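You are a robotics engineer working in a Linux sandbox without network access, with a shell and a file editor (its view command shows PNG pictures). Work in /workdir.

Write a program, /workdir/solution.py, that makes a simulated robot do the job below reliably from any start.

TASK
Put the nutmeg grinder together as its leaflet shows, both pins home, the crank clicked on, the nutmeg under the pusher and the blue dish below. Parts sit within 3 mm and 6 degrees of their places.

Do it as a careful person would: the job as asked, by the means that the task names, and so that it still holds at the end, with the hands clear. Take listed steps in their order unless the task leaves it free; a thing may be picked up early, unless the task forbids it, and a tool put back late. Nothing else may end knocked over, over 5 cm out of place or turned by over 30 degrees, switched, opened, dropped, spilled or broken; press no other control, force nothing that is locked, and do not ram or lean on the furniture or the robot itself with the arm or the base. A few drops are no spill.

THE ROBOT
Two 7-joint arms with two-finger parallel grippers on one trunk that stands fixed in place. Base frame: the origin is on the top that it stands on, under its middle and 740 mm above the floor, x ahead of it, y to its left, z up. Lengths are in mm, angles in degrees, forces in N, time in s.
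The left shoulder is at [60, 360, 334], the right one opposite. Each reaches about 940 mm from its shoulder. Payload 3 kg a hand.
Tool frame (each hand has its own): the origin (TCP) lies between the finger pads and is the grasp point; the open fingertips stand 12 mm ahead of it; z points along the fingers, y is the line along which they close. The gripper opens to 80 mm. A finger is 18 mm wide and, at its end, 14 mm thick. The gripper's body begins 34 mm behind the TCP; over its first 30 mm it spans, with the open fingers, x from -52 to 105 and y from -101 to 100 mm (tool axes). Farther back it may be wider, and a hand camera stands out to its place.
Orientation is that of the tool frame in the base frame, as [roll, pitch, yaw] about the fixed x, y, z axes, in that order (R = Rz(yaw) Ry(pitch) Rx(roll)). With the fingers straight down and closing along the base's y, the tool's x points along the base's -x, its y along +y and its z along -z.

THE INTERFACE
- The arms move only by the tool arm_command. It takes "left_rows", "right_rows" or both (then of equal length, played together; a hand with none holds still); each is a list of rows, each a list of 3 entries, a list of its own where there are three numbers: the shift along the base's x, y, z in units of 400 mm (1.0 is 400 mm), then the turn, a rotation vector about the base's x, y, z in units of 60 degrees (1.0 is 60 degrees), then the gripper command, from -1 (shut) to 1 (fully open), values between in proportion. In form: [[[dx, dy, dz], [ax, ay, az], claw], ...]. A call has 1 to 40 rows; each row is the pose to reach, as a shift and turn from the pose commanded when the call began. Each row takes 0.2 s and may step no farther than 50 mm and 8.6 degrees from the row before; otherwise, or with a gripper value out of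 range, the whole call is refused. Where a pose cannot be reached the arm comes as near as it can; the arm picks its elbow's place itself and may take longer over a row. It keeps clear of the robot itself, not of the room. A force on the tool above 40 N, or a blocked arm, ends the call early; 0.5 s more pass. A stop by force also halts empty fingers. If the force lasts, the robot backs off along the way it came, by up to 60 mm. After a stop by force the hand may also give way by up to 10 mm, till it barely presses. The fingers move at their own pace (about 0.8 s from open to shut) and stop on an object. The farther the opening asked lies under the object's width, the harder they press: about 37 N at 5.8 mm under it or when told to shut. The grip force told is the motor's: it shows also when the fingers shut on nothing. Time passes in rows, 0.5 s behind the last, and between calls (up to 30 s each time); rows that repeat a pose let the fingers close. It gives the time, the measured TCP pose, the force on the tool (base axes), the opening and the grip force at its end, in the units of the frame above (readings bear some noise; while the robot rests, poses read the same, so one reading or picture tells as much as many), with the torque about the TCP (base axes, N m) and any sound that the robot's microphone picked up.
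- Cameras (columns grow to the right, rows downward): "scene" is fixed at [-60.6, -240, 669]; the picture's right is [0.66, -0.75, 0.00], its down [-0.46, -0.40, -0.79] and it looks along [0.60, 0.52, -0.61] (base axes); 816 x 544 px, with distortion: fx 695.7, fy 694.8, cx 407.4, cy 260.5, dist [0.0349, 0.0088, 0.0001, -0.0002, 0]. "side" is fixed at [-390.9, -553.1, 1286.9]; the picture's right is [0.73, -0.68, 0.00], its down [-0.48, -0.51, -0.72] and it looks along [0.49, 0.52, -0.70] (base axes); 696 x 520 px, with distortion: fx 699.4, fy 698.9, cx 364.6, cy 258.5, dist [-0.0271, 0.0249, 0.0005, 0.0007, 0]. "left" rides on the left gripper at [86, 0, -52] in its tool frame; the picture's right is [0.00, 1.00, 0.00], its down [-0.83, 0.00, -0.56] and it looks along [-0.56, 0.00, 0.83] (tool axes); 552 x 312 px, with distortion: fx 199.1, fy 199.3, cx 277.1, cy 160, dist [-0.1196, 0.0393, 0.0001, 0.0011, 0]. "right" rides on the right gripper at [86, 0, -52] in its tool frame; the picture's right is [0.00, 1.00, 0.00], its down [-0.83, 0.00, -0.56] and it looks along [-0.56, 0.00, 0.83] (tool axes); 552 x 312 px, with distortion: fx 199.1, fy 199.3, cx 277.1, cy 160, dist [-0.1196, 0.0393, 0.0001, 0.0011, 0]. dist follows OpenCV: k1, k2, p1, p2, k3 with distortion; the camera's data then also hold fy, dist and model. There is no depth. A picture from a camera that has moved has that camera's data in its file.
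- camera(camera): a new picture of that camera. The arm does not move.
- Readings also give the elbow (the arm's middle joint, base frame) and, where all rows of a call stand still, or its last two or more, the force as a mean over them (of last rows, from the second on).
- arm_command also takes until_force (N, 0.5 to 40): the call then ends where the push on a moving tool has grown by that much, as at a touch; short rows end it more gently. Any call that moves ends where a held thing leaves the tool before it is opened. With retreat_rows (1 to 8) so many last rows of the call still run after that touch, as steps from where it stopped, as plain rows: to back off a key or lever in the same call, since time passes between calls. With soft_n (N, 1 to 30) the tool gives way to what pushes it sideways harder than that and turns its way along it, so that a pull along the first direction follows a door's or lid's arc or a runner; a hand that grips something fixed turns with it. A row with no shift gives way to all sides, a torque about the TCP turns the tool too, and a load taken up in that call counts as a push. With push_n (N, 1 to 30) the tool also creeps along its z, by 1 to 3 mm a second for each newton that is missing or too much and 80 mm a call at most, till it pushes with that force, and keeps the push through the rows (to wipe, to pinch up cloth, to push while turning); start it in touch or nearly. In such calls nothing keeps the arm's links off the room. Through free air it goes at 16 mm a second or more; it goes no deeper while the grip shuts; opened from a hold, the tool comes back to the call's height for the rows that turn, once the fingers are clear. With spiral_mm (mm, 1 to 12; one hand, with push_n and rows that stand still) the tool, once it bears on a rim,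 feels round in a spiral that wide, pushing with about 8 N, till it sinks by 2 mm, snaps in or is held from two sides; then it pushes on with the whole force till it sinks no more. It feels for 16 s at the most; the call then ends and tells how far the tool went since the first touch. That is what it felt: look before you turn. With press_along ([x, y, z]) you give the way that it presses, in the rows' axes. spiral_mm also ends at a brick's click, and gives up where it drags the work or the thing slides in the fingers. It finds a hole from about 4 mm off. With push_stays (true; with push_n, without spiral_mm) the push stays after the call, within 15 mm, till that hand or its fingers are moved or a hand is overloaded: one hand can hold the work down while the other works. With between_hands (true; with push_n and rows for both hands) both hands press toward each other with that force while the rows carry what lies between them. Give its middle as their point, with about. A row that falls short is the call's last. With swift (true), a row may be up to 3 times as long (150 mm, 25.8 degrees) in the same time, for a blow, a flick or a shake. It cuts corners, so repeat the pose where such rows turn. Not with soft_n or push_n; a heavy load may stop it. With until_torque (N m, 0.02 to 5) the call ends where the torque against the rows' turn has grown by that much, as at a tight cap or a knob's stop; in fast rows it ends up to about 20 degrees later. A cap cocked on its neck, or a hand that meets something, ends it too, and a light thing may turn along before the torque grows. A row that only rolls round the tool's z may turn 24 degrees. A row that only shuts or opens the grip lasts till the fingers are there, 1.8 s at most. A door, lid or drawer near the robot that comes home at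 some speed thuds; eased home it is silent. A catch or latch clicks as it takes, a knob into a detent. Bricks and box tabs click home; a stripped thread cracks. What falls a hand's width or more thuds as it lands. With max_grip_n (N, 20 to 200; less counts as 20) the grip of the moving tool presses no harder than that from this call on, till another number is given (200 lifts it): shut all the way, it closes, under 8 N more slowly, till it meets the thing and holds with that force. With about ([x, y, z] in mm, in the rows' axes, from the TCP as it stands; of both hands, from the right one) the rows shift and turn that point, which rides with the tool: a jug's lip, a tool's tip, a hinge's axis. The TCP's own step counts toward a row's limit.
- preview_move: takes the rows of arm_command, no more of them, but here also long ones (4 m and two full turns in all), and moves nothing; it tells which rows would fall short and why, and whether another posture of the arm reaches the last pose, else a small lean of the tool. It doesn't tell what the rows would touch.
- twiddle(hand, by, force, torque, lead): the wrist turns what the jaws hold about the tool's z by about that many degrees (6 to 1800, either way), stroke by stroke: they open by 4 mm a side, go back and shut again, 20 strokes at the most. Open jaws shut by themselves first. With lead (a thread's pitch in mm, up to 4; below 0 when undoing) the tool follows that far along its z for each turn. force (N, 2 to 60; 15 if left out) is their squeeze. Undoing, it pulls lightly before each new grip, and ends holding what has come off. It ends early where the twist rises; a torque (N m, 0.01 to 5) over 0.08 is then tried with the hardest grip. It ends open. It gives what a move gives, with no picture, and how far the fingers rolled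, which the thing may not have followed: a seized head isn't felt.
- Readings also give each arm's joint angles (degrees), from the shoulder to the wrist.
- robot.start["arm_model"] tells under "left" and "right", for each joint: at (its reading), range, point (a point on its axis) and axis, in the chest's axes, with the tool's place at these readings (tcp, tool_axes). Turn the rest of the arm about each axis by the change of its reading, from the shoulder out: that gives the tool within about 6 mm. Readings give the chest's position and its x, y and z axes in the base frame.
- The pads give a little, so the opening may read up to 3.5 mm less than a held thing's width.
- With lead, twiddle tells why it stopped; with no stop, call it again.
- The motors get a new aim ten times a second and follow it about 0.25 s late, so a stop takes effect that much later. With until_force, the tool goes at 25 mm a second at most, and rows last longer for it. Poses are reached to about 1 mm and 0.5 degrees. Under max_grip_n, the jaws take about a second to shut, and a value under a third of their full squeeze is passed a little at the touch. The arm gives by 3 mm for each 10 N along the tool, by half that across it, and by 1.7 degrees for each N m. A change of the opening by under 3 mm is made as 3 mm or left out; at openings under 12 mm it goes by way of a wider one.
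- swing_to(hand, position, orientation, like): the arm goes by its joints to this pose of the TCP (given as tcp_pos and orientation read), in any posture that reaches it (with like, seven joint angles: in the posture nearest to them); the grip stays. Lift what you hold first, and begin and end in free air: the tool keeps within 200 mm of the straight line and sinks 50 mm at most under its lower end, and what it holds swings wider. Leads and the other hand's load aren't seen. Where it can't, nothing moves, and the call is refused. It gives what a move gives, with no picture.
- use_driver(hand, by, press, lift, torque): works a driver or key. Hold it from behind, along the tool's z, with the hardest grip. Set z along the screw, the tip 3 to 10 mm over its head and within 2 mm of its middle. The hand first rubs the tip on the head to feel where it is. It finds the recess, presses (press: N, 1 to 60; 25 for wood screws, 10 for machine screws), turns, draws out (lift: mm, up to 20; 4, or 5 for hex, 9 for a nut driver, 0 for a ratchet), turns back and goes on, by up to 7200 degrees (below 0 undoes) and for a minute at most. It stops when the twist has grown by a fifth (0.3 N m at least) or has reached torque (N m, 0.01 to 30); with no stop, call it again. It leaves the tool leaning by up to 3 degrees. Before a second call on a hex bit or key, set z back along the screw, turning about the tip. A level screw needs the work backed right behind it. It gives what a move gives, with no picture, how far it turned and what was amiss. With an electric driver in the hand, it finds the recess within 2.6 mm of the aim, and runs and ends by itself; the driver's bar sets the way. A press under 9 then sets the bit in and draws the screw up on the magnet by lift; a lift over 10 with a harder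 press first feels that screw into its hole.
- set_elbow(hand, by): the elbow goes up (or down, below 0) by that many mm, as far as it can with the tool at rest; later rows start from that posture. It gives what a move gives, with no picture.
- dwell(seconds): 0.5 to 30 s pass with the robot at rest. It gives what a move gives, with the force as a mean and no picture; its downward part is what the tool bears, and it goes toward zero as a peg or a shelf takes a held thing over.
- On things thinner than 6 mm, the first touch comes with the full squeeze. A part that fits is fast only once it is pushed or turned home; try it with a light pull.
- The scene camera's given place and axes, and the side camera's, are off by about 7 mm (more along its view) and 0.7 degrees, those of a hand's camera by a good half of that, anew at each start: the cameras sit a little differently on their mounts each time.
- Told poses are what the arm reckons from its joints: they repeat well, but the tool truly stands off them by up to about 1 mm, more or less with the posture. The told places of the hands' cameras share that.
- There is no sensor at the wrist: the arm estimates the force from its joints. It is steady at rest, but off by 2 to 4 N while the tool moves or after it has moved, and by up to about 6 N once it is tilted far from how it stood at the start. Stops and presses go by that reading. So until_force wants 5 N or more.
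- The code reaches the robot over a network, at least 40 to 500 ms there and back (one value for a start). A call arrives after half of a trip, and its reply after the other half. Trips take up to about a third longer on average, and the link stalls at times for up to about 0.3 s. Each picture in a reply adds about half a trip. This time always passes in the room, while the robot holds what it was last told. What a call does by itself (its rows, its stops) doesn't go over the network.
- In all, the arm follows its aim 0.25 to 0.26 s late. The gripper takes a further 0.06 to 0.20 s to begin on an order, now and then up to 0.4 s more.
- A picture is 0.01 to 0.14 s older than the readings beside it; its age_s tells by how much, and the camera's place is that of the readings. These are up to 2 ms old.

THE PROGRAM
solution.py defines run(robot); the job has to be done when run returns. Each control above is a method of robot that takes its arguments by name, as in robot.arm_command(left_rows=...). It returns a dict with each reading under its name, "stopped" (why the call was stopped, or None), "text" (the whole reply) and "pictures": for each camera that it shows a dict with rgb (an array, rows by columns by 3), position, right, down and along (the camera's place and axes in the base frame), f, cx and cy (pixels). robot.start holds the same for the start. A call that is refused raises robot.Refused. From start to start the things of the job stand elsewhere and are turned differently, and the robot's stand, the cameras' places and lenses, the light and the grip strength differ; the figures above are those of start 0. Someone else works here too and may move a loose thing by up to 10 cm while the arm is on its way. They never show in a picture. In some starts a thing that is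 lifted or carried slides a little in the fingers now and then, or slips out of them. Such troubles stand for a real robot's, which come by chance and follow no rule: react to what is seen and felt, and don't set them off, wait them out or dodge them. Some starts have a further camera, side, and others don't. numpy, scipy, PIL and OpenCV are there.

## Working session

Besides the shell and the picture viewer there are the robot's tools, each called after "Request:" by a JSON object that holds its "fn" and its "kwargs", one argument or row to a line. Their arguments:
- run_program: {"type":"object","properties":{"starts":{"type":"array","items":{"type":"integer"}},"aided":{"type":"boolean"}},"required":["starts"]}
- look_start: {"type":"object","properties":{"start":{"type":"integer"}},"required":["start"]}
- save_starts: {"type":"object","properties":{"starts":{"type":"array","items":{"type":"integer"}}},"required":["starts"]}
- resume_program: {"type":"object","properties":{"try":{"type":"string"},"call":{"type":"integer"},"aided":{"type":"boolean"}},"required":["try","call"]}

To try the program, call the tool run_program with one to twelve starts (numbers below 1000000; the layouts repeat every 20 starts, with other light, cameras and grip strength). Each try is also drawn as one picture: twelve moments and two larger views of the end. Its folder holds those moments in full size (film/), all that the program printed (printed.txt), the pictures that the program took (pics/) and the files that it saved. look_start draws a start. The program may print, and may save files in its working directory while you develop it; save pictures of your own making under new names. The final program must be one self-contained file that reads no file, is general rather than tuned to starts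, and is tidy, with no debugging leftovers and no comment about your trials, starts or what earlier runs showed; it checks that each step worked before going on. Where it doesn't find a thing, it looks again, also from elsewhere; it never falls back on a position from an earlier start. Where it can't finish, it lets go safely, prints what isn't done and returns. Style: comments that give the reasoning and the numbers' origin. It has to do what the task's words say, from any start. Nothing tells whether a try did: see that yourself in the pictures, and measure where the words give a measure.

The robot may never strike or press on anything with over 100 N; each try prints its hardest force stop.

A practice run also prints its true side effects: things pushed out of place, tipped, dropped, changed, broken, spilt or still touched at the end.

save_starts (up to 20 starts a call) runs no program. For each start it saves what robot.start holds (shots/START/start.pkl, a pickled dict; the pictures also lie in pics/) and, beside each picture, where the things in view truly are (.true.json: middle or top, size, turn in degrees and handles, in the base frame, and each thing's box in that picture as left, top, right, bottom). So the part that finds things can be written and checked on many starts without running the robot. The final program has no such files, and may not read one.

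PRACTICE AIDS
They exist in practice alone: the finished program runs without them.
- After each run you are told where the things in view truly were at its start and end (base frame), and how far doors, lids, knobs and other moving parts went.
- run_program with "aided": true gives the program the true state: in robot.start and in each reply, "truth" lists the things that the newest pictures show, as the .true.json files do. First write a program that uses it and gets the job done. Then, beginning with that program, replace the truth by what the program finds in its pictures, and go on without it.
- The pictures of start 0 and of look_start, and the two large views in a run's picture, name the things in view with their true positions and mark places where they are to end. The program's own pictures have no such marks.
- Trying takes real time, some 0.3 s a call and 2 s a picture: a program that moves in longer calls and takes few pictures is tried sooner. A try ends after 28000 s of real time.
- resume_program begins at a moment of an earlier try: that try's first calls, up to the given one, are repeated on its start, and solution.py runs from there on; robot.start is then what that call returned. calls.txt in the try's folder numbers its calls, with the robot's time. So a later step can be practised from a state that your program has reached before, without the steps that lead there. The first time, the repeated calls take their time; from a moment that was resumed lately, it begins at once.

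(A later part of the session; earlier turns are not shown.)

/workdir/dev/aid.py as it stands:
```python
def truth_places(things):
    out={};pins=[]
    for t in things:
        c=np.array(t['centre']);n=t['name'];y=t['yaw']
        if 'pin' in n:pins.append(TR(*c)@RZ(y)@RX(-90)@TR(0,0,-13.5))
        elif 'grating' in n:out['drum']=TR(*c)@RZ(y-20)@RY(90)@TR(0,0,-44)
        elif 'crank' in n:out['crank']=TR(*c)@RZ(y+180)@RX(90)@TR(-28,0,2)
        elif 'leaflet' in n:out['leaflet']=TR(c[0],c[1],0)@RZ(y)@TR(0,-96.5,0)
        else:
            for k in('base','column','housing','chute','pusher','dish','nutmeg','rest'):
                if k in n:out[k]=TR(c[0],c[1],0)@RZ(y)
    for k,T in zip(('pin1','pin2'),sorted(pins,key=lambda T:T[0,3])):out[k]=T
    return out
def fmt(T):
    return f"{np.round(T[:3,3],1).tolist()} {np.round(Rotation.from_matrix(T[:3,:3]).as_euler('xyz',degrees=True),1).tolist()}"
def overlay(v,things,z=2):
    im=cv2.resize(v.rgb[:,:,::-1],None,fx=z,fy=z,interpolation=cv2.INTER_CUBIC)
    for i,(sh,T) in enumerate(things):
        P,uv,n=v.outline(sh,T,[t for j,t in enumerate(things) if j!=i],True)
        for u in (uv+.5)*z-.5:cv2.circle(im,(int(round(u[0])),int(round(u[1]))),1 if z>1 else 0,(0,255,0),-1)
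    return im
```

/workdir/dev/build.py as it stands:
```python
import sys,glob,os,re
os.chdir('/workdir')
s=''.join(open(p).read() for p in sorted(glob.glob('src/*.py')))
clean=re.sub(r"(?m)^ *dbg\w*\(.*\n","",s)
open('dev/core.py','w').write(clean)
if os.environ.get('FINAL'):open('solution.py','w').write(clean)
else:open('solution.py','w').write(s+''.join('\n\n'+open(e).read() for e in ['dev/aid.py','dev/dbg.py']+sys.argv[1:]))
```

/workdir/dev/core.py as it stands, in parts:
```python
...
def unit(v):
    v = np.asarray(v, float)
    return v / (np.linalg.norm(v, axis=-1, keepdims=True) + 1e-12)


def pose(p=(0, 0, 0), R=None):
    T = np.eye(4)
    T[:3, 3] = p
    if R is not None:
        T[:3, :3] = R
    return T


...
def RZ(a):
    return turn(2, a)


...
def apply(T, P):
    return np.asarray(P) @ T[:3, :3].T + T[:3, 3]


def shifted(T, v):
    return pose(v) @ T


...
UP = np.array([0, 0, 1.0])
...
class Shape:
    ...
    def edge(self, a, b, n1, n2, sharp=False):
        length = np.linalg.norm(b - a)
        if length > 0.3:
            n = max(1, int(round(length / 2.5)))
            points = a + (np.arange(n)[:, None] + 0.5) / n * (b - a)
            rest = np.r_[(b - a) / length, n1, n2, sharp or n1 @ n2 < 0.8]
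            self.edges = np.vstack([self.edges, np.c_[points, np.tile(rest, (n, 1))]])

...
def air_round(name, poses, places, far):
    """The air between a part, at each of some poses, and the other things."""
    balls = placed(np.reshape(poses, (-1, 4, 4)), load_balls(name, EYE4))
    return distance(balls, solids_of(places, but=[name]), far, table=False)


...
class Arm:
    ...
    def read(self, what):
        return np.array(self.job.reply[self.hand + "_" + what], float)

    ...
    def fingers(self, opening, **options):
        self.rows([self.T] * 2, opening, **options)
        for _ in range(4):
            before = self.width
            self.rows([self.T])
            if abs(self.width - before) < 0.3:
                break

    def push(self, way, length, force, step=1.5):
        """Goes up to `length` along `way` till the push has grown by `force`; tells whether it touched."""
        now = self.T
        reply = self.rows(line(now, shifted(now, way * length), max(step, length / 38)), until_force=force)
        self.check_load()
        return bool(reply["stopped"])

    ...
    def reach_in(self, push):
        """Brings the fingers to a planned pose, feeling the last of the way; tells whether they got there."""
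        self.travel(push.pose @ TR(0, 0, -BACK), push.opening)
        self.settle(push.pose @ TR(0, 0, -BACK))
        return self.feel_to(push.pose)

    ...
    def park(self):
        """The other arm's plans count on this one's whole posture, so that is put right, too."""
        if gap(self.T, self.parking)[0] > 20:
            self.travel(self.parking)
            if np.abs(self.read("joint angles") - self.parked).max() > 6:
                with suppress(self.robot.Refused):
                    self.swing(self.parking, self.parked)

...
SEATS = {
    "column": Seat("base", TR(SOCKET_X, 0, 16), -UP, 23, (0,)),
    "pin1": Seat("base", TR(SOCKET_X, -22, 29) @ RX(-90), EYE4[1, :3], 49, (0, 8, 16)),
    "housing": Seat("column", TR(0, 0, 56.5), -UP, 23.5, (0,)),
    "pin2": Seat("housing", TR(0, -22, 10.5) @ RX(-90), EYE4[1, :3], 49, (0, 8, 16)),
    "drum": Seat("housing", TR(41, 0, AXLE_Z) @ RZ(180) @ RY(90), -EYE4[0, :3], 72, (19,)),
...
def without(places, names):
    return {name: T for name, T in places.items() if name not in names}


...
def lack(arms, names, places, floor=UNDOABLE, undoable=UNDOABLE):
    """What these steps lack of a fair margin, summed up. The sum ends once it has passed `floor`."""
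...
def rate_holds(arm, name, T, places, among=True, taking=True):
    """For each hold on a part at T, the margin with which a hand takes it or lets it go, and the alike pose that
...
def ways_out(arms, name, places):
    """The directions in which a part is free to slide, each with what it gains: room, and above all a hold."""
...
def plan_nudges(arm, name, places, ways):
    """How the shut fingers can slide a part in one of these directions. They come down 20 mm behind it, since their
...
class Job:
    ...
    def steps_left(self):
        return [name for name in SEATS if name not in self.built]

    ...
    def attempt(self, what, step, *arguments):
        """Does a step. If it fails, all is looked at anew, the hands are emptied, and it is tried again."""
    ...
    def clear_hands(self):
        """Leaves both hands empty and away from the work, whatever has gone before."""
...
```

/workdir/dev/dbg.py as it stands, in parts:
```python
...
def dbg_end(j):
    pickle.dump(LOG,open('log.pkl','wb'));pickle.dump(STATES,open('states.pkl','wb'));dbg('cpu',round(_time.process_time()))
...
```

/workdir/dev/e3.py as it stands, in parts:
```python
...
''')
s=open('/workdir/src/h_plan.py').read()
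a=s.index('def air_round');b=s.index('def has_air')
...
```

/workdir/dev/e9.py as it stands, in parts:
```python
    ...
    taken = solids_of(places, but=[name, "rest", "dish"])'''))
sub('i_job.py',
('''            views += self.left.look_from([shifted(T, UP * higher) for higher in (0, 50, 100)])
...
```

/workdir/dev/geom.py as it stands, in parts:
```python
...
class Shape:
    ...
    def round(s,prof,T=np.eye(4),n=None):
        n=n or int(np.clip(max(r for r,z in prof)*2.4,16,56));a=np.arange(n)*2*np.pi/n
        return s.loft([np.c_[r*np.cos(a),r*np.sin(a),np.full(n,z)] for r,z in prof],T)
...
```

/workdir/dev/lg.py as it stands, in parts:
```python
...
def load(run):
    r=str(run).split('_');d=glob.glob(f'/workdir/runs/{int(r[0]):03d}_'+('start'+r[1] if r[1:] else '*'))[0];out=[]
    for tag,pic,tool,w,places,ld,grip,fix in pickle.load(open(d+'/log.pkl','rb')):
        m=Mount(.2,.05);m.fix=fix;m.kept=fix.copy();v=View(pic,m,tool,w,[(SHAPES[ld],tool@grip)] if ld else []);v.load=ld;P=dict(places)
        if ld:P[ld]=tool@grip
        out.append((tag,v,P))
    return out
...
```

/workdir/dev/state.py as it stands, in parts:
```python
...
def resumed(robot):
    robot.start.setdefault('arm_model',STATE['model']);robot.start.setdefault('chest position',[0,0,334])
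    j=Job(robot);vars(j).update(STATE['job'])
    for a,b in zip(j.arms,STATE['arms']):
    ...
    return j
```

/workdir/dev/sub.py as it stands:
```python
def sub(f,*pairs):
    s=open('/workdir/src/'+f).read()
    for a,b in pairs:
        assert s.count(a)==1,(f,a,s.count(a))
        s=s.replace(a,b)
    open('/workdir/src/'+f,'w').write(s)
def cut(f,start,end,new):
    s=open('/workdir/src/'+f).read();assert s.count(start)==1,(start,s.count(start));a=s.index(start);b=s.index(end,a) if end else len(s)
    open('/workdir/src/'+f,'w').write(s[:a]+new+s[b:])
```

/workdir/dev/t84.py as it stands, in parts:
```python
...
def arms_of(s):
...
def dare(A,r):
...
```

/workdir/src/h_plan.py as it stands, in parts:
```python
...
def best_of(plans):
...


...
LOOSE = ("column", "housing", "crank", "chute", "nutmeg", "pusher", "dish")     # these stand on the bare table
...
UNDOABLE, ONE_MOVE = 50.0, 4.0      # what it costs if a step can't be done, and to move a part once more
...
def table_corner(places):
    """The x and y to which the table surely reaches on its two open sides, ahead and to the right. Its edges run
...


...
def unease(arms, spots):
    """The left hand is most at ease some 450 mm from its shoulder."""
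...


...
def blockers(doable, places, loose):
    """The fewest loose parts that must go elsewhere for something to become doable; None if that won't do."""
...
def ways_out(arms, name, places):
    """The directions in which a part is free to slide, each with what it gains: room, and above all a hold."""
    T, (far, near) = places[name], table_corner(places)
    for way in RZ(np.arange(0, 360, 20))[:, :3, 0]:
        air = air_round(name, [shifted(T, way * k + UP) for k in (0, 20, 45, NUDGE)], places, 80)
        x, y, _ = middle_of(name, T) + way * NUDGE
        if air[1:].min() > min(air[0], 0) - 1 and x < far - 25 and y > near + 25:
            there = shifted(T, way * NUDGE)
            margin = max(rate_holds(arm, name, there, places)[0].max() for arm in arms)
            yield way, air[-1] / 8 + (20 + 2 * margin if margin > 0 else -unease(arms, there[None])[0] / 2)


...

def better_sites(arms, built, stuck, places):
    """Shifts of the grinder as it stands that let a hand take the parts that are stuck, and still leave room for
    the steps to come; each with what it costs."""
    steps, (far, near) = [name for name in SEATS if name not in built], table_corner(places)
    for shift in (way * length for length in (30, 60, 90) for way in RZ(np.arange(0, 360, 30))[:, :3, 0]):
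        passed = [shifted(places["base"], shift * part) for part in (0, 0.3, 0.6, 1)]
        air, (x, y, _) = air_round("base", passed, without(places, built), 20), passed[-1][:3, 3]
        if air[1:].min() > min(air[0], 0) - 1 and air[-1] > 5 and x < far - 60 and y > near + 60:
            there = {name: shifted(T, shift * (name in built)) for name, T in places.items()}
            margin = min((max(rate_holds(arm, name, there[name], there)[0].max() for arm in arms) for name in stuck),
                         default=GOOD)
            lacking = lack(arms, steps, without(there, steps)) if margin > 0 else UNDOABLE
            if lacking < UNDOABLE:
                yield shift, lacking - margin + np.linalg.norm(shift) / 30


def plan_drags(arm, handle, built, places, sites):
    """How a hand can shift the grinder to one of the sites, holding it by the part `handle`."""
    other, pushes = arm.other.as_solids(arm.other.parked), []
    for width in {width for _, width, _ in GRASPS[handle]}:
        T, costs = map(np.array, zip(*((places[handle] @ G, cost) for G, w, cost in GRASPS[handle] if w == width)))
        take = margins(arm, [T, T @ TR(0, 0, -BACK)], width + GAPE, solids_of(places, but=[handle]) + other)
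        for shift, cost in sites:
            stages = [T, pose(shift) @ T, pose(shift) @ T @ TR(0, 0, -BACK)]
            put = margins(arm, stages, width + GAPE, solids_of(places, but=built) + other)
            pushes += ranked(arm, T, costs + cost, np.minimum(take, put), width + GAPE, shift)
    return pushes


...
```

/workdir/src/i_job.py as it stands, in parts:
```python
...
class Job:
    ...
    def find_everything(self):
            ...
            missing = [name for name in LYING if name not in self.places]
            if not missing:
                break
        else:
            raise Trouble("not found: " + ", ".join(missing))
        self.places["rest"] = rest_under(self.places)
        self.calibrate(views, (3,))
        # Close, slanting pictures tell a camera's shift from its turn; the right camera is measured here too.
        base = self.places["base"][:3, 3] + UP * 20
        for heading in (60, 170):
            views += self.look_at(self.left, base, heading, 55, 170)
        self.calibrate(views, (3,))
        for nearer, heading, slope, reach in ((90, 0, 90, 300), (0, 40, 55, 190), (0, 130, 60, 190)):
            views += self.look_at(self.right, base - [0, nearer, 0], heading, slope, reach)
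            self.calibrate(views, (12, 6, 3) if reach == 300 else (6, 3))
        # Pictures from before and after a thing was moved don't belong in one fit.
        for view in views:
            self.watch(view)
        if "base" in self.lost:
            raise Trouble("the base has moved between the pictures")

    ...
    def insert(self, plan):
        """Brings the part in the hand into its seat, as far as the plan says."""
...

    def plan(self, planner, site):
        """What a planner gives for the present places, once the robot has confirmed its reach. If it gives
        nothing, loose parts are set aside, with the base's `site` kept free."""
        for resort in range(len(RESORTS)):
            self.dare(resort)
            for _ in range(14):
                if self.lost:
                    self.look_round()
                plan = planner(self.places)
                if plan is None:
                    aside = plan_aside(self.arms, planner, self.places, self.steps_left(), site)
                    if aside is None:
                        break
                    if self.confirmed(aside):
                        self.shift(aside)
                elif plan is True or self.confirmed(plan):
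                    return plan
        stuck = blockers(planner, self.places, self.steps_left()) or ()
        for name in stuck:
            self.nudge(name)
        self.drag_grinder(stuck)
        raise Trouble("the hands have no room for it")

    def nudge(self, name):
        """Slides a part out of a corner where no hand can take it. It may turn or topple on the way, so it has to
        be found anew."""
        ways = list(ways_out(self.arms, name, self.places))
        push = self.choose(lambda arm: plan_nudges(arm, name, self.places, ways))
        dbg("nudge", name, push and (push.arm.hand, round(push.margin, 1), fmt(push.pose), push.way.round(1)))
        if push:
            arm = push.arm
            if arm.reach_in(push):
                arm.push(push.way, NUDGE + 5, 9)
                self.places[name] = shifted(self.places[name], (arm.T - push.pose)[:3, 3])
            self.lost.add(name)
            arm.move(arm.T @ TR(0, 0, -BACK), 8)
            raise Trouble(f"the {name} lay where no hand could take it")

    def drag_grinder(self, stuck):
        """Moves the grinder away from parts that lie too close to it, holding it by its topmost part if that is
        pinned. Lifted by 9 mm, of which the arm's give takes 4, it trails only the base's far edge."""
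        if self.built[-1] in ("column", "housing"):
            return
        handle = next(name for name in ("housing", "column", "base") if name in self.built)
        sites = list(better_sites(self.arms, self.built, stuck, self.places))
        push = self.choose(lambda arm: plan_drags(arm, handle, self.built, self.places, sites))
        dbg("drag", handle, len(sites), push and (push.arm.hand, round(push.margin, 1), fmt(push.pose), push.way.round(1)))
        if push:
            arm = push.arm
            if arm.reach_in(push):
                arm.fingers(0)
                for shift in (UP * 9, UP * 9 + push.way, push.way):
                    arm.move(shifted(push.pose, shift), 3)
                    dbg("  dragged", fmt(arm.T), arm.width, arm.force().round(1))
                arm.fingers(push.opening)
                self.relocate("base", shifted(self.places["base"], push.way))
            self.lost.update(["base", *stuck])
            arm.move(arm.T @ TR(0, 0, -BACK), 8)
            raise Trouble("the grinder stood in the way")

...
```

```bash
cd /workdir; export OMP_NUM_THREADS=1 OPENBLAS_NUM_THREADS=1; python3 dev/res.py 68_67 438; cat > dev/e.py <<'E'
def run(robot):
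    j=resumed(robot)
    try:
        for name in j.steps_left():
            j.attempt(name, j.do_step, name)
        for name in j.attempt("last look", j.review):
            j.attempt(name, j.do_step, name)
    except (Trouble, robot.Refused) as trouble:
        print("Not finished",trouble)
    j.clear_hands();dbg_end(j)
E
python3 dev/build.py dev/state.py dev/e.py
```

```text
(no output)
```

Request:
{"fn": "resume_program", "kwargs": {
  "try": "runs/068_start67",
  "call": 438
}}

```text
start 67: the program ran to its end; ended at 1134 s after 188 calls; force stops 1, the hardest at 40 N; side effects: none; picture: runs/069_start67/film.png
truly, at the start (base frame, mm): iron grinder base middle [425.0, 376.0, 20.0], turned -10.0 degrees; square column middle [271.0, 382.0, 40.0], turned 24.0 degrees; lock pin middle [385.0, 147.0, 19.0], turned -1.0 degrees; grinder housing middle [219.0, 306.0, 47.0], turned -47.0 degrees; lock pin middle [435.0, 146.0, 19.0], turned -1.0 degrees; grating drum middle [510.0, 159.0, 39.0], turned -161.0 degrees; feed chute middle [405.0, 264.0, 21.0], turned 175.0 degrees; round nutmeg middle [330.0, 278.0, 11.0], turned -146.0 degrees; wooden pusher middle [545.0, 280.0, 30.0], turned -38.0 degrees; blue catch dish middle [656.0, 344.0, 12.0], turned 180.0 degrees; red grinder crank middle [243.0, 161.0, 14.0], turned -86.0 degrees; grinder leaflet middle [433.0, 570.0, 133.0], turned 0.0 degrees; drum rest middle [450.0, 160.0, 11.0], turned -1.0 degrees
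truly, at the end (base frame, mm): iron grinder base middle [425.0, 376.0, 20.0], turned -10.0 degrees; square column middle [392.0, 381.0, 56.0], turned -10.0 degrees; lock pin middle [390.0, 372.0, 29.0], turned -11.0 degrees; grinder housing middle [389.0, 382.0, 119.0], turned -10.0 degrees; lock pin middle [390.0, 373.0, 83.0], turned -10.0 degrees; grating drum middle [389.0, 382.0, 124.0], turned 59.0 degrees; feed chute middle [496.0, 247.0, 21.0], turned 175.0 degrees; round nutmeg middle [330.0, 278.0, 11.0], turned -146.0 degrees; wooden pusher middle [545.0, 280.0, 30.0], turned -38.0 degrees; blue catch dish middle [656.0, 344.0, 12.0], turned 180.0 degrees; red grinder crank middle [362.0, 461.0, 15.0], turned 20.0 degrees
crank: the hands have no room for it
crank: the hands have no room for it
crank: the hands have no room for it
crank: the hands have no room for it
crank: the hands have no room for it
crank: the hands have no room for it
crank: the hands have no room for it
crank: the hands have no room for it
crank: the hands have no room for it
crank: the hands have no room for it
crank: the hands have no room for it
crank: the hands have no room for it
Not finished crank failed 12 times
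```

```bash
cd /workdir; grep -v "look\|still" runs/069_start67/dbg.txt | head -20 | cut -c1-200; cd dev; export OMP_NUM_THREADS=1 OPENBLAS_NUM_THREADS=1; cat > t85.py <<'E'
from t84 import *
S=pickle.load(open('/workdir/runs/068_start67/states.pkl','rb'));st=S[439]['job'];P=dict(st['places']);built=st['built'];A=arms_of(67);dare(A,2)
print(built,{k:fmt(v) for k,v in P.items() if k in('base','crank','leaflet','nutmeg','chute','pusher')})
steps=[n for n in SEATS if n not in built]
for length in (30,60,90):
  for a in range(0,360,30):
    shift=RZ(a)[:3,0]*length
    passed=[shifted(P['base'],shift*k) for k in(0,.3,.6,1)]
    air=air_round('base',passed,without(P,built),20)
    if air[1:].min()<min(air[0],0)-1:continue
    there={n:shifted(T,shift*(n in built)) for n,T in P.items()}
    print(length,a,air.round(),[round(rate_holds(x,'crank',there['crank'],there)[0].max(),1) for x in A],{n:round(lack(A,[n],without(there,steps))) for n in steps})
E
python3 t85.py
```

```text
nudge crank None
drag housing 0 None
TROUBLE crank the hands have no room for it 438
nudge crank None
drag housing 0 None
TROUBLE crank the hands have no room for it 454
nudge crank None
drag housing 0 None
TROUBLE crank the hands have no room for it 468
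nudge crank None
drag housing 0 None
TROUBLE crank the hands have no room for it 486
nudge crank None
drag housing 0 None
TROUBLE crank the hands have no room for it 504
nudge crank None
drag housing 0 None
TROUBLE crank the hands have no room for it 519
nudge crank None
drag housing 0 NoneTraceback (most recent call last):
  File "/workdir/dev/t85.py", line 3, in <module>
    print(built,{k:fmt(v) for k,v in P.items() if k in('base','crank','leaflet','nutmeg','chute','pusher')})
                   ^^^
NameError: name 'fmt' is not defined. Did you mean: 'fit'?
```

```bash
cd /workdir/dev; export OMP_NUM_THREADS=1 OPENBLAS_NUM_THREADS=1; sed -i 's/{k:fmt(v) for/{k:(v[:3,3].round().tolist(),round(yaw_of(v))) for/' t85.py; python3 t85.py
```

```text
['base', 'column', 'pin1', 'housing', 'pin2', 'drum'] {'base': ([425.0, 376.0, -0.0], -10), 'chute': ([496.0, 247.0, 0.0], -5), 'leaflet': ([433.0, 474.0, 0.0], 0), 'crank': ([388.0, 469.0, 19.0], -159), 'pusher': ([545.0, 279.0, -0.0], 52), 'nutmeg': ([330.0, 278.0, -0.0], 0)}
30 0 [8. 5. 6. 5.] [np.float64(-0.7), np.float64(-0.0)] {'crank': 0, 'chute': 0, 'nutmeg': 0, 'pusher': 0, 'dish': 0}
30 180 [8. 7. 4. 1.] [np.float64(-0.7), np.float64(-15.5)] {'crank': 0, 'chute': 0, 'nutmeg': 0, 'pusher': 0, 'dish': 0}
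30 210 [ 8. 11. 13. 15.] [np.float64(-0.7), np.float64(-0.1)] {'crank': 0, 'chute': 0, 'nutmeg': 0, 'pusher': 0, 'dish': 0}
30 240 [ 8. 15. 20. 19.] [np.float64(-0.7), np.float64(-0.0)] {'crank': 0, 'chute': 0, 'nutmeg': 0, 'pusher': 0, 'dish': 0}
30 270 [ 8. 16. 20. 15.] [np.float64(-0.7), np.float64(-0.0)] {'crank': 0, 'chute': 0, 'nutmeg': 0, 'pusher': 0, 'dish': 0}
30 300 [ 8. 14. 20. 20.] [np.float64(-0.7), np.float64(-0.0)] {'crank': 0, 'chute': 0, 'nutmeg': 0, 'pusher': 0, 'dish': 0}
30 330 [ 8. 10. 14. 18.] [np.float64(-0.7), np.float64(-0.0)] {'crank': 0, 'chute': 0, 'nutmeg': 0, 'pusher': 0, 'dish': 0}
60 0 [ 8.  6.  7. 14.] [np.float64(-0.7), np.float64(-0.0)] {'crank': 0, 'chute': 0, 'nutmeg': 0, 'pusher': 0, 'dish': 0}
60 180 [8. 4. 3. 6.] [np.float64(-0.7), np.float64(-0.1)] {'crank': 50, 'chute': 0, 'nutmeg': 0, 'pusher': 0, 'dish': 0}
60 210 [ 8. 13. 18. 11.] [np.float64(-0.7), np.float64(-0.0)] {'crank': 2, 'chute': 0, 'nutmeg': 0, 'pusher': 0, 'dish': 0}
90 0 [ 8.  3. 12. 19.] [np.float64(-0.4), np.float64(-0.0)] {'crank': 0, 'chute': 0, 'nutmeg': 0, 'pusher': 0, 'dish': 0}
90 180 [ 8.  0.  4. 12.] [np.float64(-0.7), np.float64(-0.1)] {'crank': 50, 'chute': 0, 'nutmeg': 0, 'pusher': 0, 'dish': 0}
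```

```bash
cd /workdir/dev; export OMP_NUM_THREADS=1 OPENBLAS_NUM_THREADS=1; cat > t85.py <<'E'
from t84 import *
S=pickle.load(open('/workdir/runs/068_start67/states.pkl','rb'));st=S[439]['job'];P=dict(st['places']);built=st['built'];A=arms_of(67);dare(A,2)
steps=[n for n in SEATS if n not in built]
Q=without(P,built)
print('bare',[round(rate_holds(x,'crank',Q['crank'],Q)[0].max(),1) for x in A])
Q2=without(Q,['leaflet'])
print('no leaflet',[round(rate_holds(x,'crank',Q['crank'],Q2)[0].max(),1) for x in A])
print(air_round('crank',P['crank'],{'leaflet':P['leaflet']},20),apply(P['crank'],[[0,0,11],[55.5,0,-14]]).round())
for shift in ([0,0,0],[60,0,0],[90,0,0],[120,0,0],[150,0,0],[20,-25,0],[60,-20,0],[0,-60,0],[0,-90,0]):
    shift=np.array(shift,float)
    there={n:shifted(T,shift*(n in built)) for n,T in P.items()}
    dare(A,2);h=[round(rate_holds(x,'crank',there['crank'],there)[0].max(),1) for x in A]
    ways=list(ways_out(A,'crank',there));dare(A,1)
    print(shift,h,[(round(np.degrees(np.arctan2(w[1],w[0]))),round(float(g))) for w,g in ways],[len(plan_nudges(a,'crank',there,ways)) for a in A],{n:round(lack(A,[n],without(there,steps))) for n in steps},air_round('base',there['base'],without(P,built),20).round())
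E
python3 t85.py; python3 lg.py 68_67 | tr ')' '\n' | grep -n "locate crank" | head
```

```text
bare [np.float64(8.0), np.float64(-0.0)]
no leaflet [np.float64(8.0), np.float64(3.9)]
[-7.47805023] [[393. 459.  16.]
 [332. 462.  15.]]
[0. 0. 0.] [np.float64(-14.9), np.float64(-14.9)] [(0, -7), (180, -29), (-160, 23), (-140, 22), (-20, -9)] [0, 0] {'crank': 0, 'chute': 0, 'nutmeg': 0, 'pusher': 0, 'dish': 0} [8.]
[60.  0.  0.] [np.float64(-0.7), np.float64(-0.0)] [(0, -7), (180, 21), (-160, 26), (-140, 32), (-120, 33), (-100, 27), (-80, 31), (-20, -8)] [0, 0] {'crank': 0, 'chute': 0, 'nutmeg': 0, 'pusher': 0, 'dish': 0} [14.]
[90.  0.  0.] [np.float64(-0.4), np.float64(-0.0)] [(0, -7), (180, 29), (-160, 38), (-140, 34), (-120, 36), (-100, 41), (-80, 33), (-60, 32), (-40, 32), (-20, 20)] [0, 2] {'crank': 0, 'chute': 0, 'nutmeg': 0, 'pusher': 0, 'dish': 0} [19.]
[120.   0.   0.] [np.float64(-0.4), np.float64(-0.0)] [(0, -7), (180, 29), (-160, 38), (-140, 40), (-120, 42), (-100, 43), (-80, 42), (-60, 35), (-40, 34), (-20, 24)] [0, 2] {'crank': 0, 'chute': 0, 'nutmeg': 0, 'pusher': 0, 'dish': 0} [10.]
[150.   0.   0.] [np.float64(8.0), np.float64(-0.0)] [(0, -7), (180, 29), (-160, 38), (-140, 40), (-120, 42), (-100, 43), (-80, 43), (-60, 42), (-40, 40), (-20, 38)] [4, 3] {'crank': 0, 'chute': 0, 'nutmeg': 0, 'pusher': 0, 'dish': 0} [-9.]
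[ 20. -25.   0.] [np.float64(-0.7), np.float64(-0.0)] [(0, -7), (180, -29), (-160, 26), (-140, 27), (-120, 22), (-100, 24), (-80, -19), (-40, -11), (-20, -7)] [0, 0] {'crank': 0, 'chute': 0, 'nutmeg': 0, 'pusher': 0, 'dish': 0} [17.]
[ 60. -20.   0.] [np.float64(-0.7), np.float64(-0.0)] [(0, -7), (180, 29), (-160, 26), (-140, 32), (-120, 34), (-100, 29), (-80, 31), (-60, 31), (-40, -11), (-20, -7)] [0, 0] {'crank': 0, 'chute': 0, 'nutmeg': 0, 'pusher': 0, 'dish': 0} [-2.]
[  0. -60.   0.] [np.float64(-0.7), np.float64(-0.0)] [(0, -7), (180, -29), (-160, 25), (-140, 28), (-120, 23), (-100, -22), (-80, -18), (-60, -14), (-40, -8), (-20, -6)] [0, 0] {'crank': 0, 'chute': 0, 'nutmeg': 0, 'pusher': 0, 'dish': 0} [-13.]
[  0. -90.   0.] [np.float64(-0.2), np.float64(-0.0)] [(0, 26), (180, 29), (-160, 24), (-140, 28), (-120, 27), (-100, 28), (-80, -15), (-60, -10), (-40, 30), (-20, 26)] [0, 0] {'crank': 0, 'chute': 0, 'nutmeg': 0, 'pusher': 0, 'dish': 0} [-17.]
80:, (79, '434 locate crank'
81:, (80, '436 locate crank'
82:, (81, '438 locate crank'
```

```bash
cd /workdir; export OMP_NUM_THREADS=1 OPENBLAS_NUM_THREADS=1; python3 - <<'E'
s=open('src/h_plan.py').read()
a=s.index('def better_sites');b=s.index('def plan_drags')
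s=s[:a]+'''def better_sites(arms, built, stuck, places):
    """Shifts of the grinder as it stands that free the parts that are stuck, and leave room for the steps to come.
    Each comes with what it gains: air to slide those parts out, and above all a hold on them."""
    def freedom(there):
        return sum(air_round(name, places[name], {part: there[part] for part in built}, 100)[0] / 4
                   + 30 * any(rate_holds(arm, name, places[name], there)[0].max() > 0 for arm in arms) for name in stuck)

    steps, (far, near), now = [name for name in SEATS if name not in built], table_corner(places), freedom(places)
    for shift in (way * length for length in range(30, 151, 30) for way in RZ(np.arange(0, 360, 30))[:, :3, 0]):
        passed = [shifted(places["base"], shift * part) for part in np.linspace(0, 1, 6)]
        air, (x, y, _) = air_round("base", passed, without(places, built), 20), passed[-1][:3, 3]
        if air[1:].min() > min(air[0], 0) - 1 and air[-1] > 5 and x < far - 60 and y > near + 60:
            there = {name: shifted(T, shift * (name in built)) for name, T in places.items()}
            gain = freedom(there) - now
            lacking = lack(arms, steps, without(there, steps)) if gain > 3 or not stuck else UNDOABLE
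            if lacking < UNDOABLE:
                yield shift, gain - lacking - np.linalg.norm(shift) / 30


'''+s[b:]
s=s.replace("for shift, cost in sites:","for shift, gain in sites:").replace("costs + cost, np.minimum(take, put)","costs - gain, np.minimum(take, put)")
open('src/h_plan.py','w').write(s)
E
python3 dev/build.py; python3 dev/lint.py; cd dev; cat > t85.py <<'E'
from t84 import *
S=pickle.load(open('/workdir/runs/068_start67/states.pkl','rb'));st=S[439]['job'];P=dict(st['places']);built=st['built'];A=arms_of(67);dare(A,2)
t=time.time();sites=list(better_sites(A,built,['crank'],P));print([(s.round().tolist(),round(float(g),1)) for s,g in sites],time.time()-t)
dare(A,0);p=best_of(p for a in A for p in plan_drags(a,'housing',built,P,sites));print(p.arm.hand,p.margin,p.way,p.pose.round(2),p.opening,time.time()-t)
E
python3 t85.py; cd ..; python3 dev/build.py dev/state.py dev/e.py
```

```text
unused def run
undefined set()
2558 lines; >120: 1 >130: 0
[([-15.0, -26.0, 0.0], 4.2), ([-0.0, -30.0, 0.0], 5.6), ([15.0, -26.0, 0.0], 4.1), ([-52.0, -30.0, 0.0], 1.7), ([90.0, 0.0, 0.0], 5.6), ([120.0, 0.0, 0.0], 11.8)] 8.511207818984985
left 8.0 [120.   0.   0.] [[-9.7000e-01  1.7000e-01 -1.8000e-01  3.9117e+02]
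 [ 1.7000e-01  9.9000e-01  2.0000e-02  3.8228e+02]
 [ 1.8000e-01 -1.0000e-02 -9.8000e-01  1.5776e+02]
 [ 0.0000e+00  0.0000e+00  0.0000e+00  1.0000e+00]] 65.2 8.74972414970398
```

Request:
{"fn": "resume_program", "kwargs": {
  "try": "runs/068_start67",
  "call": 438
}}

```text
start 67: the program ran to its end; ended at 1320 s after 267 calls; force stops 0; side effects: none; picture: runs/070_start67/film.png
truly, at the start (base frame, mm): iron grinder base middle [425.0, 376.0, 20.0], turned -10.0 degrees; square column middle [271.0, 382.0, 40.0], turned 24.0 degrees; lock pin middle [385.0, 147.0, 19.0], turned -1.0 degrees; grinder housing middle [219.0, 306.0, 47.0], turned -47.0 degrees; lock pin middle [435.0, 146.0, 19.0], turned -1.0 degrees; grating drum middle [510.0, 159.0, 39.0], turned -161.0 degrees; feed chute middle [405.0, 264.0, 21.0], turned 175.0 degrees; round nutmeg middle [330.0, 278.0, 11.0], turned -146.0 degrees; wooden pusher middle [545.0, 280.0, 30.0], turned -38.0 degrees; blue catch dish middle [656.0, 344.0, 12.0], turned 180.0 degrees; red grinder crank middle [243.0, 161.0, 14.0], turned -86.0 degrees; grinder leaflet middle [433.0, 570.0, 133.0], turned 0.0 degrees; drum rest middle [450.0, 160.0, 11.0], turned -1.0 degrees
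truly, at the end (base frame, mm): iron grinder base middle [537.0, 376.0, 20.0], turned -10.0 degrees; square column middle [504.0, 382.0, 56.0], turned -10.0 degrees; lock pin middle [502.0, 373.0, 29.0], turned -11.0 degrees; grinder housing middle [501.0, 383.0, 119.0], turned -10.0 degrees; lock pin middle [502.0, 374.0, 83.0], turned -11.0 degrees; grating drum middle [501.0, 383.0, 124.0], turned 33.0 degrees; feed chute middle [496.0, 247.0, 21.0], turned 175.0 degrees; round nutmeg middle [330.0, 278.0, 11.0], turned -146.0 degrees; wooden pusher middle [545.0, 280.0, 30.0], turned -38.0 degrees; blue catch dish middle [656.0, 344.0, 12.0], turned 180.0 degrees; red grinder crank middle [424.0, 445.0, 14.0], turned 12.0 degrees
crank: the grinder stood in the way
crank: the crank lay where no hand could take it
crank: the left arm finds no clear way
crank: the hands have no room for it
crank: the hands have no room for it
crank: the hands have no room for it
crank: the hands have no room for it
crank: the hands have no room for it
crank: the hands have no room for it
crank: the hands have no room for it
crank: the hands have no room for it
crank: the hands have no room for it
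Not finished crank failed 12 times
```

```bash
cd /workdir; grep -v "look\|still" runs/070_start67/dbg.txt | head -40 | cut -c1-220
```

```text
nudge crank None
drag housing 6 ('left', np.float64(8.0), '[391.2, 382.3, 157.8] [-179.6, -10.4, 170.1]', array([120.,   0.,   0.]))
  dragged [390.7, 382.6, 162.8] [-179.4, -10.5, 170.2] 44.8 [ -2.4  -3.  -16.8]
  dragged [510.8, 382.1, 166.8] [-179.9, -10.6, 169.8] 44.8 [ -8.2  -1.  -13.1]
  dragged [511.9, 382.5, 160.2] [-179.4, -10.4, 170.2] 44.8 [-7.9 -1.5 -6. ]
TROUBLE crank the grinder stood in the way 454
locate base [(0.52, [531.0, 377.0, 12.0]), (0.26, [247.0, 38.0, 12.0])]
  close [531. 377.  12.] 3 (0.47, [530.0, 377.0, 12.0])
refound base [536.9, 375.8, -0.0] [0.0, -0.0, -9.8]
   # 486 right hand would fall short: row 6, 7 (row 6: the arm is stretched; short by 97.0 mm and 203.0 degrees; another posture of the arm reaches the last pose)
nudge crank ('right', np.float64(1.2), '[294.4, 453.3, 18.0] [180.0, -41.0, 60.0]', array([1., 0., 0.]))
   # 491 right hand out of reach, approached as far as the arm can: row 8 (row 8: the arm would meet the robot's body; short by 4.0 mm and 1.0 degrees)
   # 492 right hand out of reach, approached as far as the arm can: row 1 (row 1: the arm would meet the robot's body; short by 4.0 mm and 1.0 degrees)
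   # 493 right hand out of reach, approached as far as the arm can: row 1 (row 1: the arm would meet the robot's body; short by 4.0 mm and 1.0 degrees)
TROUBLE crank the crank lay where no hand could take it 498
   swing [ 14. -23.   0. 144.   0.  58.  14.] [ 1.  0. -1. -0. -0.  0. -0.] [0.5 0.4] 805.5
locate crank [(0.55, [419.0, 445.0, 14.0]), (0.38, [419.0, 452.0, 14.0]), (0.31, [419.0, 450.0, 17.0]), (0.3, [418.0, 446.0, 15.0])]
  close [419. 445.  14.] 3 (0.56, [419.0, 445.0, 14.0])
refound crank [451.3, 448.7, 14.0] [-90.0, -0.0, -167.8]
take crank left 0.2 0 [394.1, 450.7, 22.0] [180.0, 0.0, -77.8] -> [612.8, 181.5, 22.0] [180.0, 0.0, 45.0]
   no way left 17.6 [40.  16.5] [ 25.   7.  -0. 162. -82.  55.  17.] [ 82.  61. -76. 156.  89.  58.  32.] [  5.   7.  19. 162. -83.  57.  17.]
TROUBLE crank the left arm finds no clear way 531
nudge crank None
drag housing 0 None
TROUBLE crank the hands have no room for it 551
nudge crank None
drag housing 0 None
TROUBLE crank the hands have no room for it 571
nudge crank None
drag housing 0 None
TROUBLE crank the hands have no room for it 590
nudge crank None
drag housing 0 None
TROUBLE crank the hands have no room for it 608
nudge crank None
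drag housing 0 None
TROUBLE crank the hands have no room for it 627
nudge crank None
drag housing 0 None
TROUBLE crank the hands have no room for it 643
```

View /workdir/runs/070_start67/film.png

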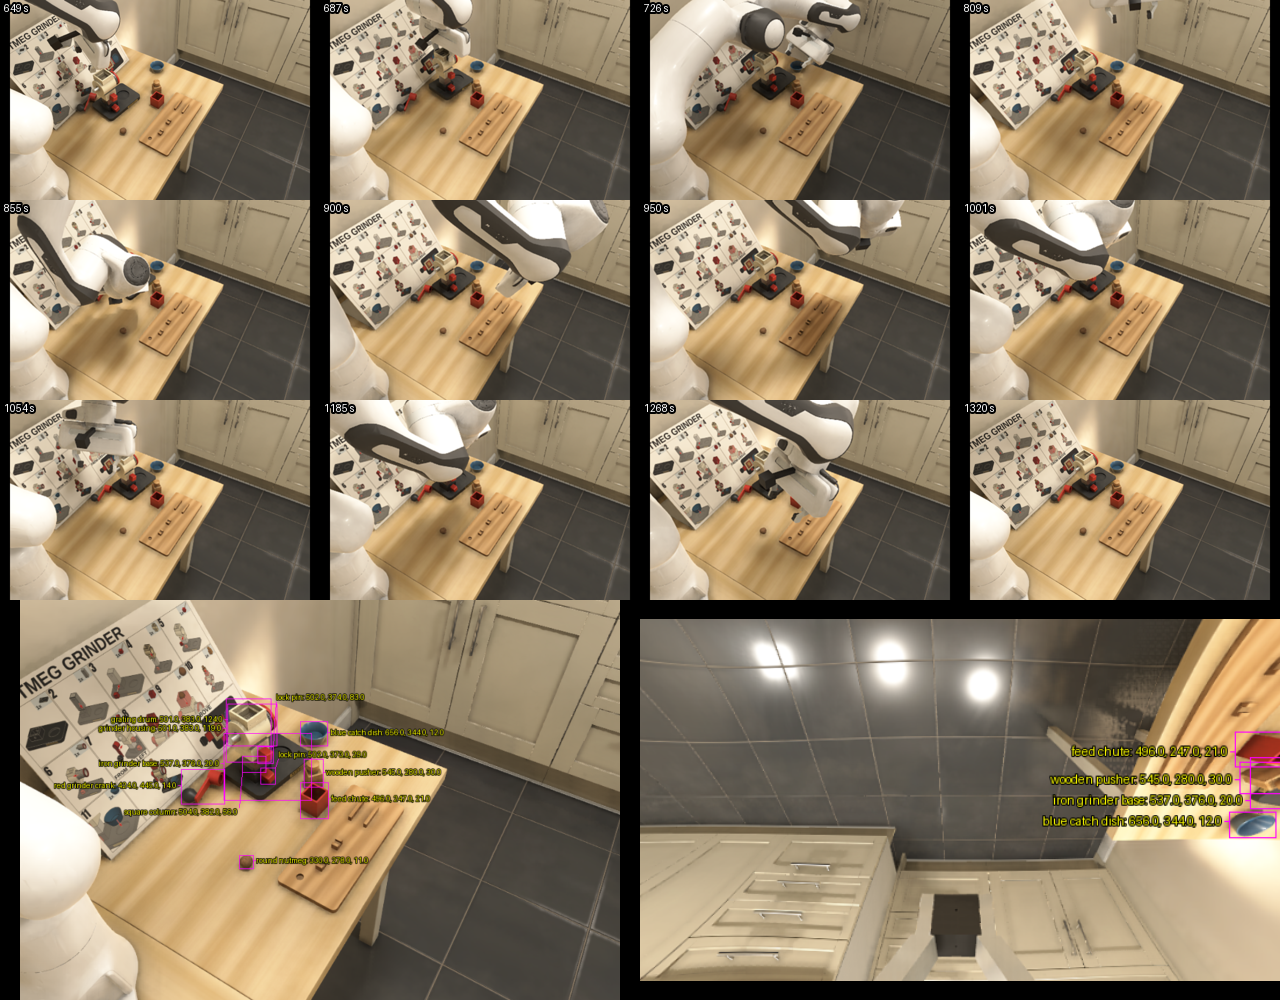

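```bash
cd /workdir; export OMP_NUM_THREADS=1 OPENBLAS_NUM_THREADS=1; python3 - <<'E'
import sys
sys.path.insert(0,'/workdir/dev')
from sub import *
s=open('src/h_plan.py').read()
a=s.index('def better_sites');b=s.index('def plan_drags')
s=s[:a]+'''def has_lane(base, shift, places):
    """Whether the base can slide by a shift past these things, and stands clear of them afterwards."""
    air = air_round("base", [shifted(base, shift * part) for part in np.linspace(0, 1, 6)], places, 20)
    return air[1:].min() > min(air[0], 0) - 1 and air[-1] > 5


def better_sites(arms, built, stuck, places):
    """Shifts of the grinder as it stands that free the parts that are stuck, and leave room for the steps to come.
    Each comes with what it gains: air to slide those parts out, and above all a hold on them."""
    def grinder_at(shift):
        return {name: shifted(places[name], shift) for name in built}

    def freedom(grinder):
        return sum(air_round(name, places[name], grinder, 100)[0] / 4
                   + 30 * any(rate_holds(arm, name, places[name], {**fixed, **grinder})[0].max() > 0 for arm in arms)
                   for name in stuck)

    base, (far, near) = places["base"], table_corner(places)
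    steps, loose = [name for name in SEATS if name not in built], set(LOOSE) - {*built, *stuck}
    fixed = without(places, [*built, *loose])
    now = freedom(grinder_at(np.zeros(3)))
    for shift in (way * length for length in range(30, 181, 30) for way in RZ(np.arange(0, 360, 30))[:, :3, 0]):
        x, y, _ = base[:3, 3] + shift
        if x < far - 60 and y > near + 60 and has_lane(base, shift, fixed):
            gain = freedom(grinder_at(shift)) - now
            if gain > 3 or not stuck:
                lacking = lack(arms, steps, {**without(fixed, steps), **grinder_at(shift)})
                moves = sum(not has_lane(base, shift, {name: places[name]}) for name in loose)
                if lacking < UNDOABLE:
                    yield shift, gain - lacking - ONE_MOVE * moves - np.linalg.norm(shift) / 30


'''+s[b:]
open('src/h_plan.py','w').write(s)
sub('h_plan.py',("""            yield way, air[-1] / 8 + (20 + 2 * margin if margin > 0 else -unease(arms, there[None])[0] / 2)
""","""            if margin > 0 or air[-1] > air[0] + 20:
                yield way, air[-1] / 8 + (20 + 2 * margin if margin > 0 else -unease(arms, there[None])[0] / 2)
"""))
sub('i_job.py',('''    def plan(self, planner, site):
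        """What a planner gives for the present places, once the robot has confirmed its reach. If it gives
        nothing, loose parts are set aside, with the base's `site` kept free."""
''','''    def clear_for(self, planner, site):
        """What a planner gives for the present places, once the robot has confirmed its reach. If it gives
        nothing, loose parts are set aside, with the base's `site` kept free. None if that is no help."""
'''),("""                    return plan
        stuck = blockers(""","""                    return plan
        return None

    def plan(self, planner, site):
        \"\"\"As clear_for; but where no hand can take a part that is in the way, that is freed for the next try.\"\"\"
        plan = self.clear_for(planner, site)
        if plan:
            return plan
        stuck = blockers("""),("""        if push:
            arm = push.arm
            if arm.reach_in(push):
                arm.fingers(0)
                for shift in""","""        base = self.places["base"]
        if push and self.clear_for(lambda places: has_lane(base, push.way, without(places, self.built)) or None,
                                   shifted(base, push.way)):
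            arm = push.arm
            arm.other.park()
            if arm.reach_in(push):
                arm.fingers(0)
                for shift in"""))
E
grep -n "plan is True" -B12 -A6 src/i_job.py | head -40; python3 dev/build.py; python3 dev/lint.py; cd dev; python3 t85.py; cd ..; python3 dev/build.py dev/state.py dev/e.py
```

```text
518-        for resort in range(len(RESORTS)):
519-            self.dare(resort)
520-            for _ in range(14):
521-                if self.lost:
522-                    self.look_round()
523-                plan = planner(self.places)
524-                if plan is None:
525-                    aside = plan_aside(self.arms, planner, self.places, self.steps_left(), site)
526-                    if aside is None:
527-                        break
528-                    if self.confirmed(aside):
529-                        self.shift(aside)
530:                elif plan is True or self.confirmed(plan):
531-                    return plan
532-        return None
533-
534-    def plan(self, planner, site):
535-        """As clear_for; but where no hand can take a part that is in the way, that is freed for the next try."""
536-        plan = self.clear_for(planner, site)
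unused def run
undefined set()
2582 lines; >120: 0 >130: 0
[([-15.0, -26.0, 0.0], 4.2), ([-0.0, -30.0, 0.0], 5.6), ([15.0, -26.0, 0.0], 4.1), ([-52.0, -30.0, 0.0], 1.7), ([-30.0, -52.0, 0.0], 4.9), ([-0.0, -60.0, 0.0], 3.9), ([30.0, -52.0, 0.0], 1.3), ([52.0, -30.0, 0.0], 1.9), ([90.0, 0.0, 0.0], 5.6), ([-45.0, -78.0, 0.0], 10.6), ([-0.0, -90.0, 0.0], 14.2), ([45.0, -78.0, 0.0], 7.3), ([78.0, -45.0, 0.0], 6.8), ([120.0, 0.0, 0.0], 11.8), ([104.0, -60.0, 0.0], 38.3), ([150.0, 0.0, 0.0], 44.0), ([130.0, -75.0, 0.0], 36.0), ([156.0, -90.0, 0.0], 35.0)] 20.55034875869751
left 8.0 [150.   0.   0.] [[-9.7000e-01  1.7000e-01 -1.8000e-01  3.9117e+02]
 [ 1.7000e-01  9.9000e-01  2.0000e-02  3.8228e+02]
 [ 1.8000e-01 -1.0000e-02 -9.8000e-01  1.5776e+02]
 [ 0.0000e+00  0.0000e+00  0.0000e+00  1.0000e+00]] 65.2 21.415218114852905
```

```bash
cd /workdir; export OMP_NUM_THREADS=1 OPENBLAS_NUM_THREADS=1; python3 - <<'E'
import sys
sys.path.insert(0,'/workdir/dev')
from sub import *
sub('h_plan.py',("    return air[1:].min() > min(air[0], 0) - 1 and air[-1] > 5\n","    return bool(air[1:].min() > min(air[0], 0) - 1 and air[-1] > 5)\n"))
sub('i_job.py',("for shift in (UP * 9, UP * 9 + push.way, push.way):","for shift in (UP * 9, UP * 9 + push.way + 7 * unit(push.way), push.way):"),
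("""        pinned. Lifted by 9 mm, of which the arm's give takes 4, it trails only the base's far edge.\"\"\"""",
"""        pinned. Lifted by 9 mm, of which the arm's give takes 4, it trails only the base's far edge, and lags by
        the 7 mm of play in its joints.\"\"\""""))
E
python3 dev/build.py; python3 dev/lint.py; python3 dev/build.py dev/state.py dev/e.py
```

```text
unused def run
undefined set()
2583 lines; >120: 0 >130: 0
```

Request:
{"fn": "resume_program", "kwargs": {
  "try": "runs/068_start67",
  "call": 438
}}

```text
start 67: the program ran to its end; ended at 2204 s after 911 calls; force stops 0; side effects: none; picture: runs/071_start67/film.png
truly, at the start (base frame, mm): iron grinder base middle [425.0, 376.0, 20.0], turned -10.0 degrees; square column middle [271.0, 382.0, 40.0], turned 24.0 degrees; lock pin middle [385.0, 147.0, 19.0], turned -1.0 degrees; grinder housing middle [219.0, 306.0, 47.0], turned -47.0 degrees; lock pin middle [435.0, 146.0, 19.0], turned -1.0 degrees; grating drum middle [510.0, 159.0, 39.0], turned -161.0 degrees; feed chute middle [405.0, 264.0, 21.0], turned 175.0 degrees; round nutmeg middle [330.0, 278.0, 11.0], turned -146.0 degrees; wooden pusher middle [545.0, 280.0, 30.0], turned -38.0 degrees; blue catch dish middle [656.0, 344.0, 12.0], turned 180.0 degrees; red grinder crank middle [243.0, 161.0, 14.0], turned -86.0 degrees; grinder leaflet middle [433.0, 570.0, 133.0], turned 0.0 degrees; drum rest middle [450.0, 160.0, 11.0], turned -1.0 degrees
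truly, at the end (base frame, mm): iron grinder base middle [519.0, 390.0, 20.0], turned -7.0 degrees; square column middle [485.0, 394.0, 56.0], turned -7.0 degrees; lock pin middle [484.0, 385.0, 29.0], turned -6.0 degrees; grinder housing middle [483.0, 395.0, 119.0], turned -7.0 degrees; lock pin middle [484.0, 385.0, 83.0], turned -7.0 degrees; grating drum middle [483.0, 395.0, 124.0], turned -96.0 degrees; feed chute middle [485.0, 395.0, 175.0], turned 174.0 degrees; round nutmeg middle [487.0, 399.0, 157.0], turned 176.0 degrees; wooden pusher middle [484.0, 395.0, 197.0], turned -6.0 degrees; blue catch dish middle [266.0, 133.0, 12.0], turned -30.0 degrees; red grinder crank middle [432.0, 400.0, 97.0], turned 67.0 degrees
crank: the grinder stood in the way
crank: the crank is not where it was set down
crank: the crank has slid in the fingers
chute: the chute slipped out of the fingers
dish: the grinder stood in the way
dish: the grinder stood in the way
dish: the grinder stood in the way
dish: the grinder stood in the way
dish: the grinder stood in the way
dish: the grinder stood in the way
dish: the grinder stood in the way
dish: the grinder stood in the way
dish: the grinder stood in the way
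dish: the grinder stood in the way
dish: the grinder stood in the way
dish: the grinder stood in the way
Not finished dish failed 12 times
```

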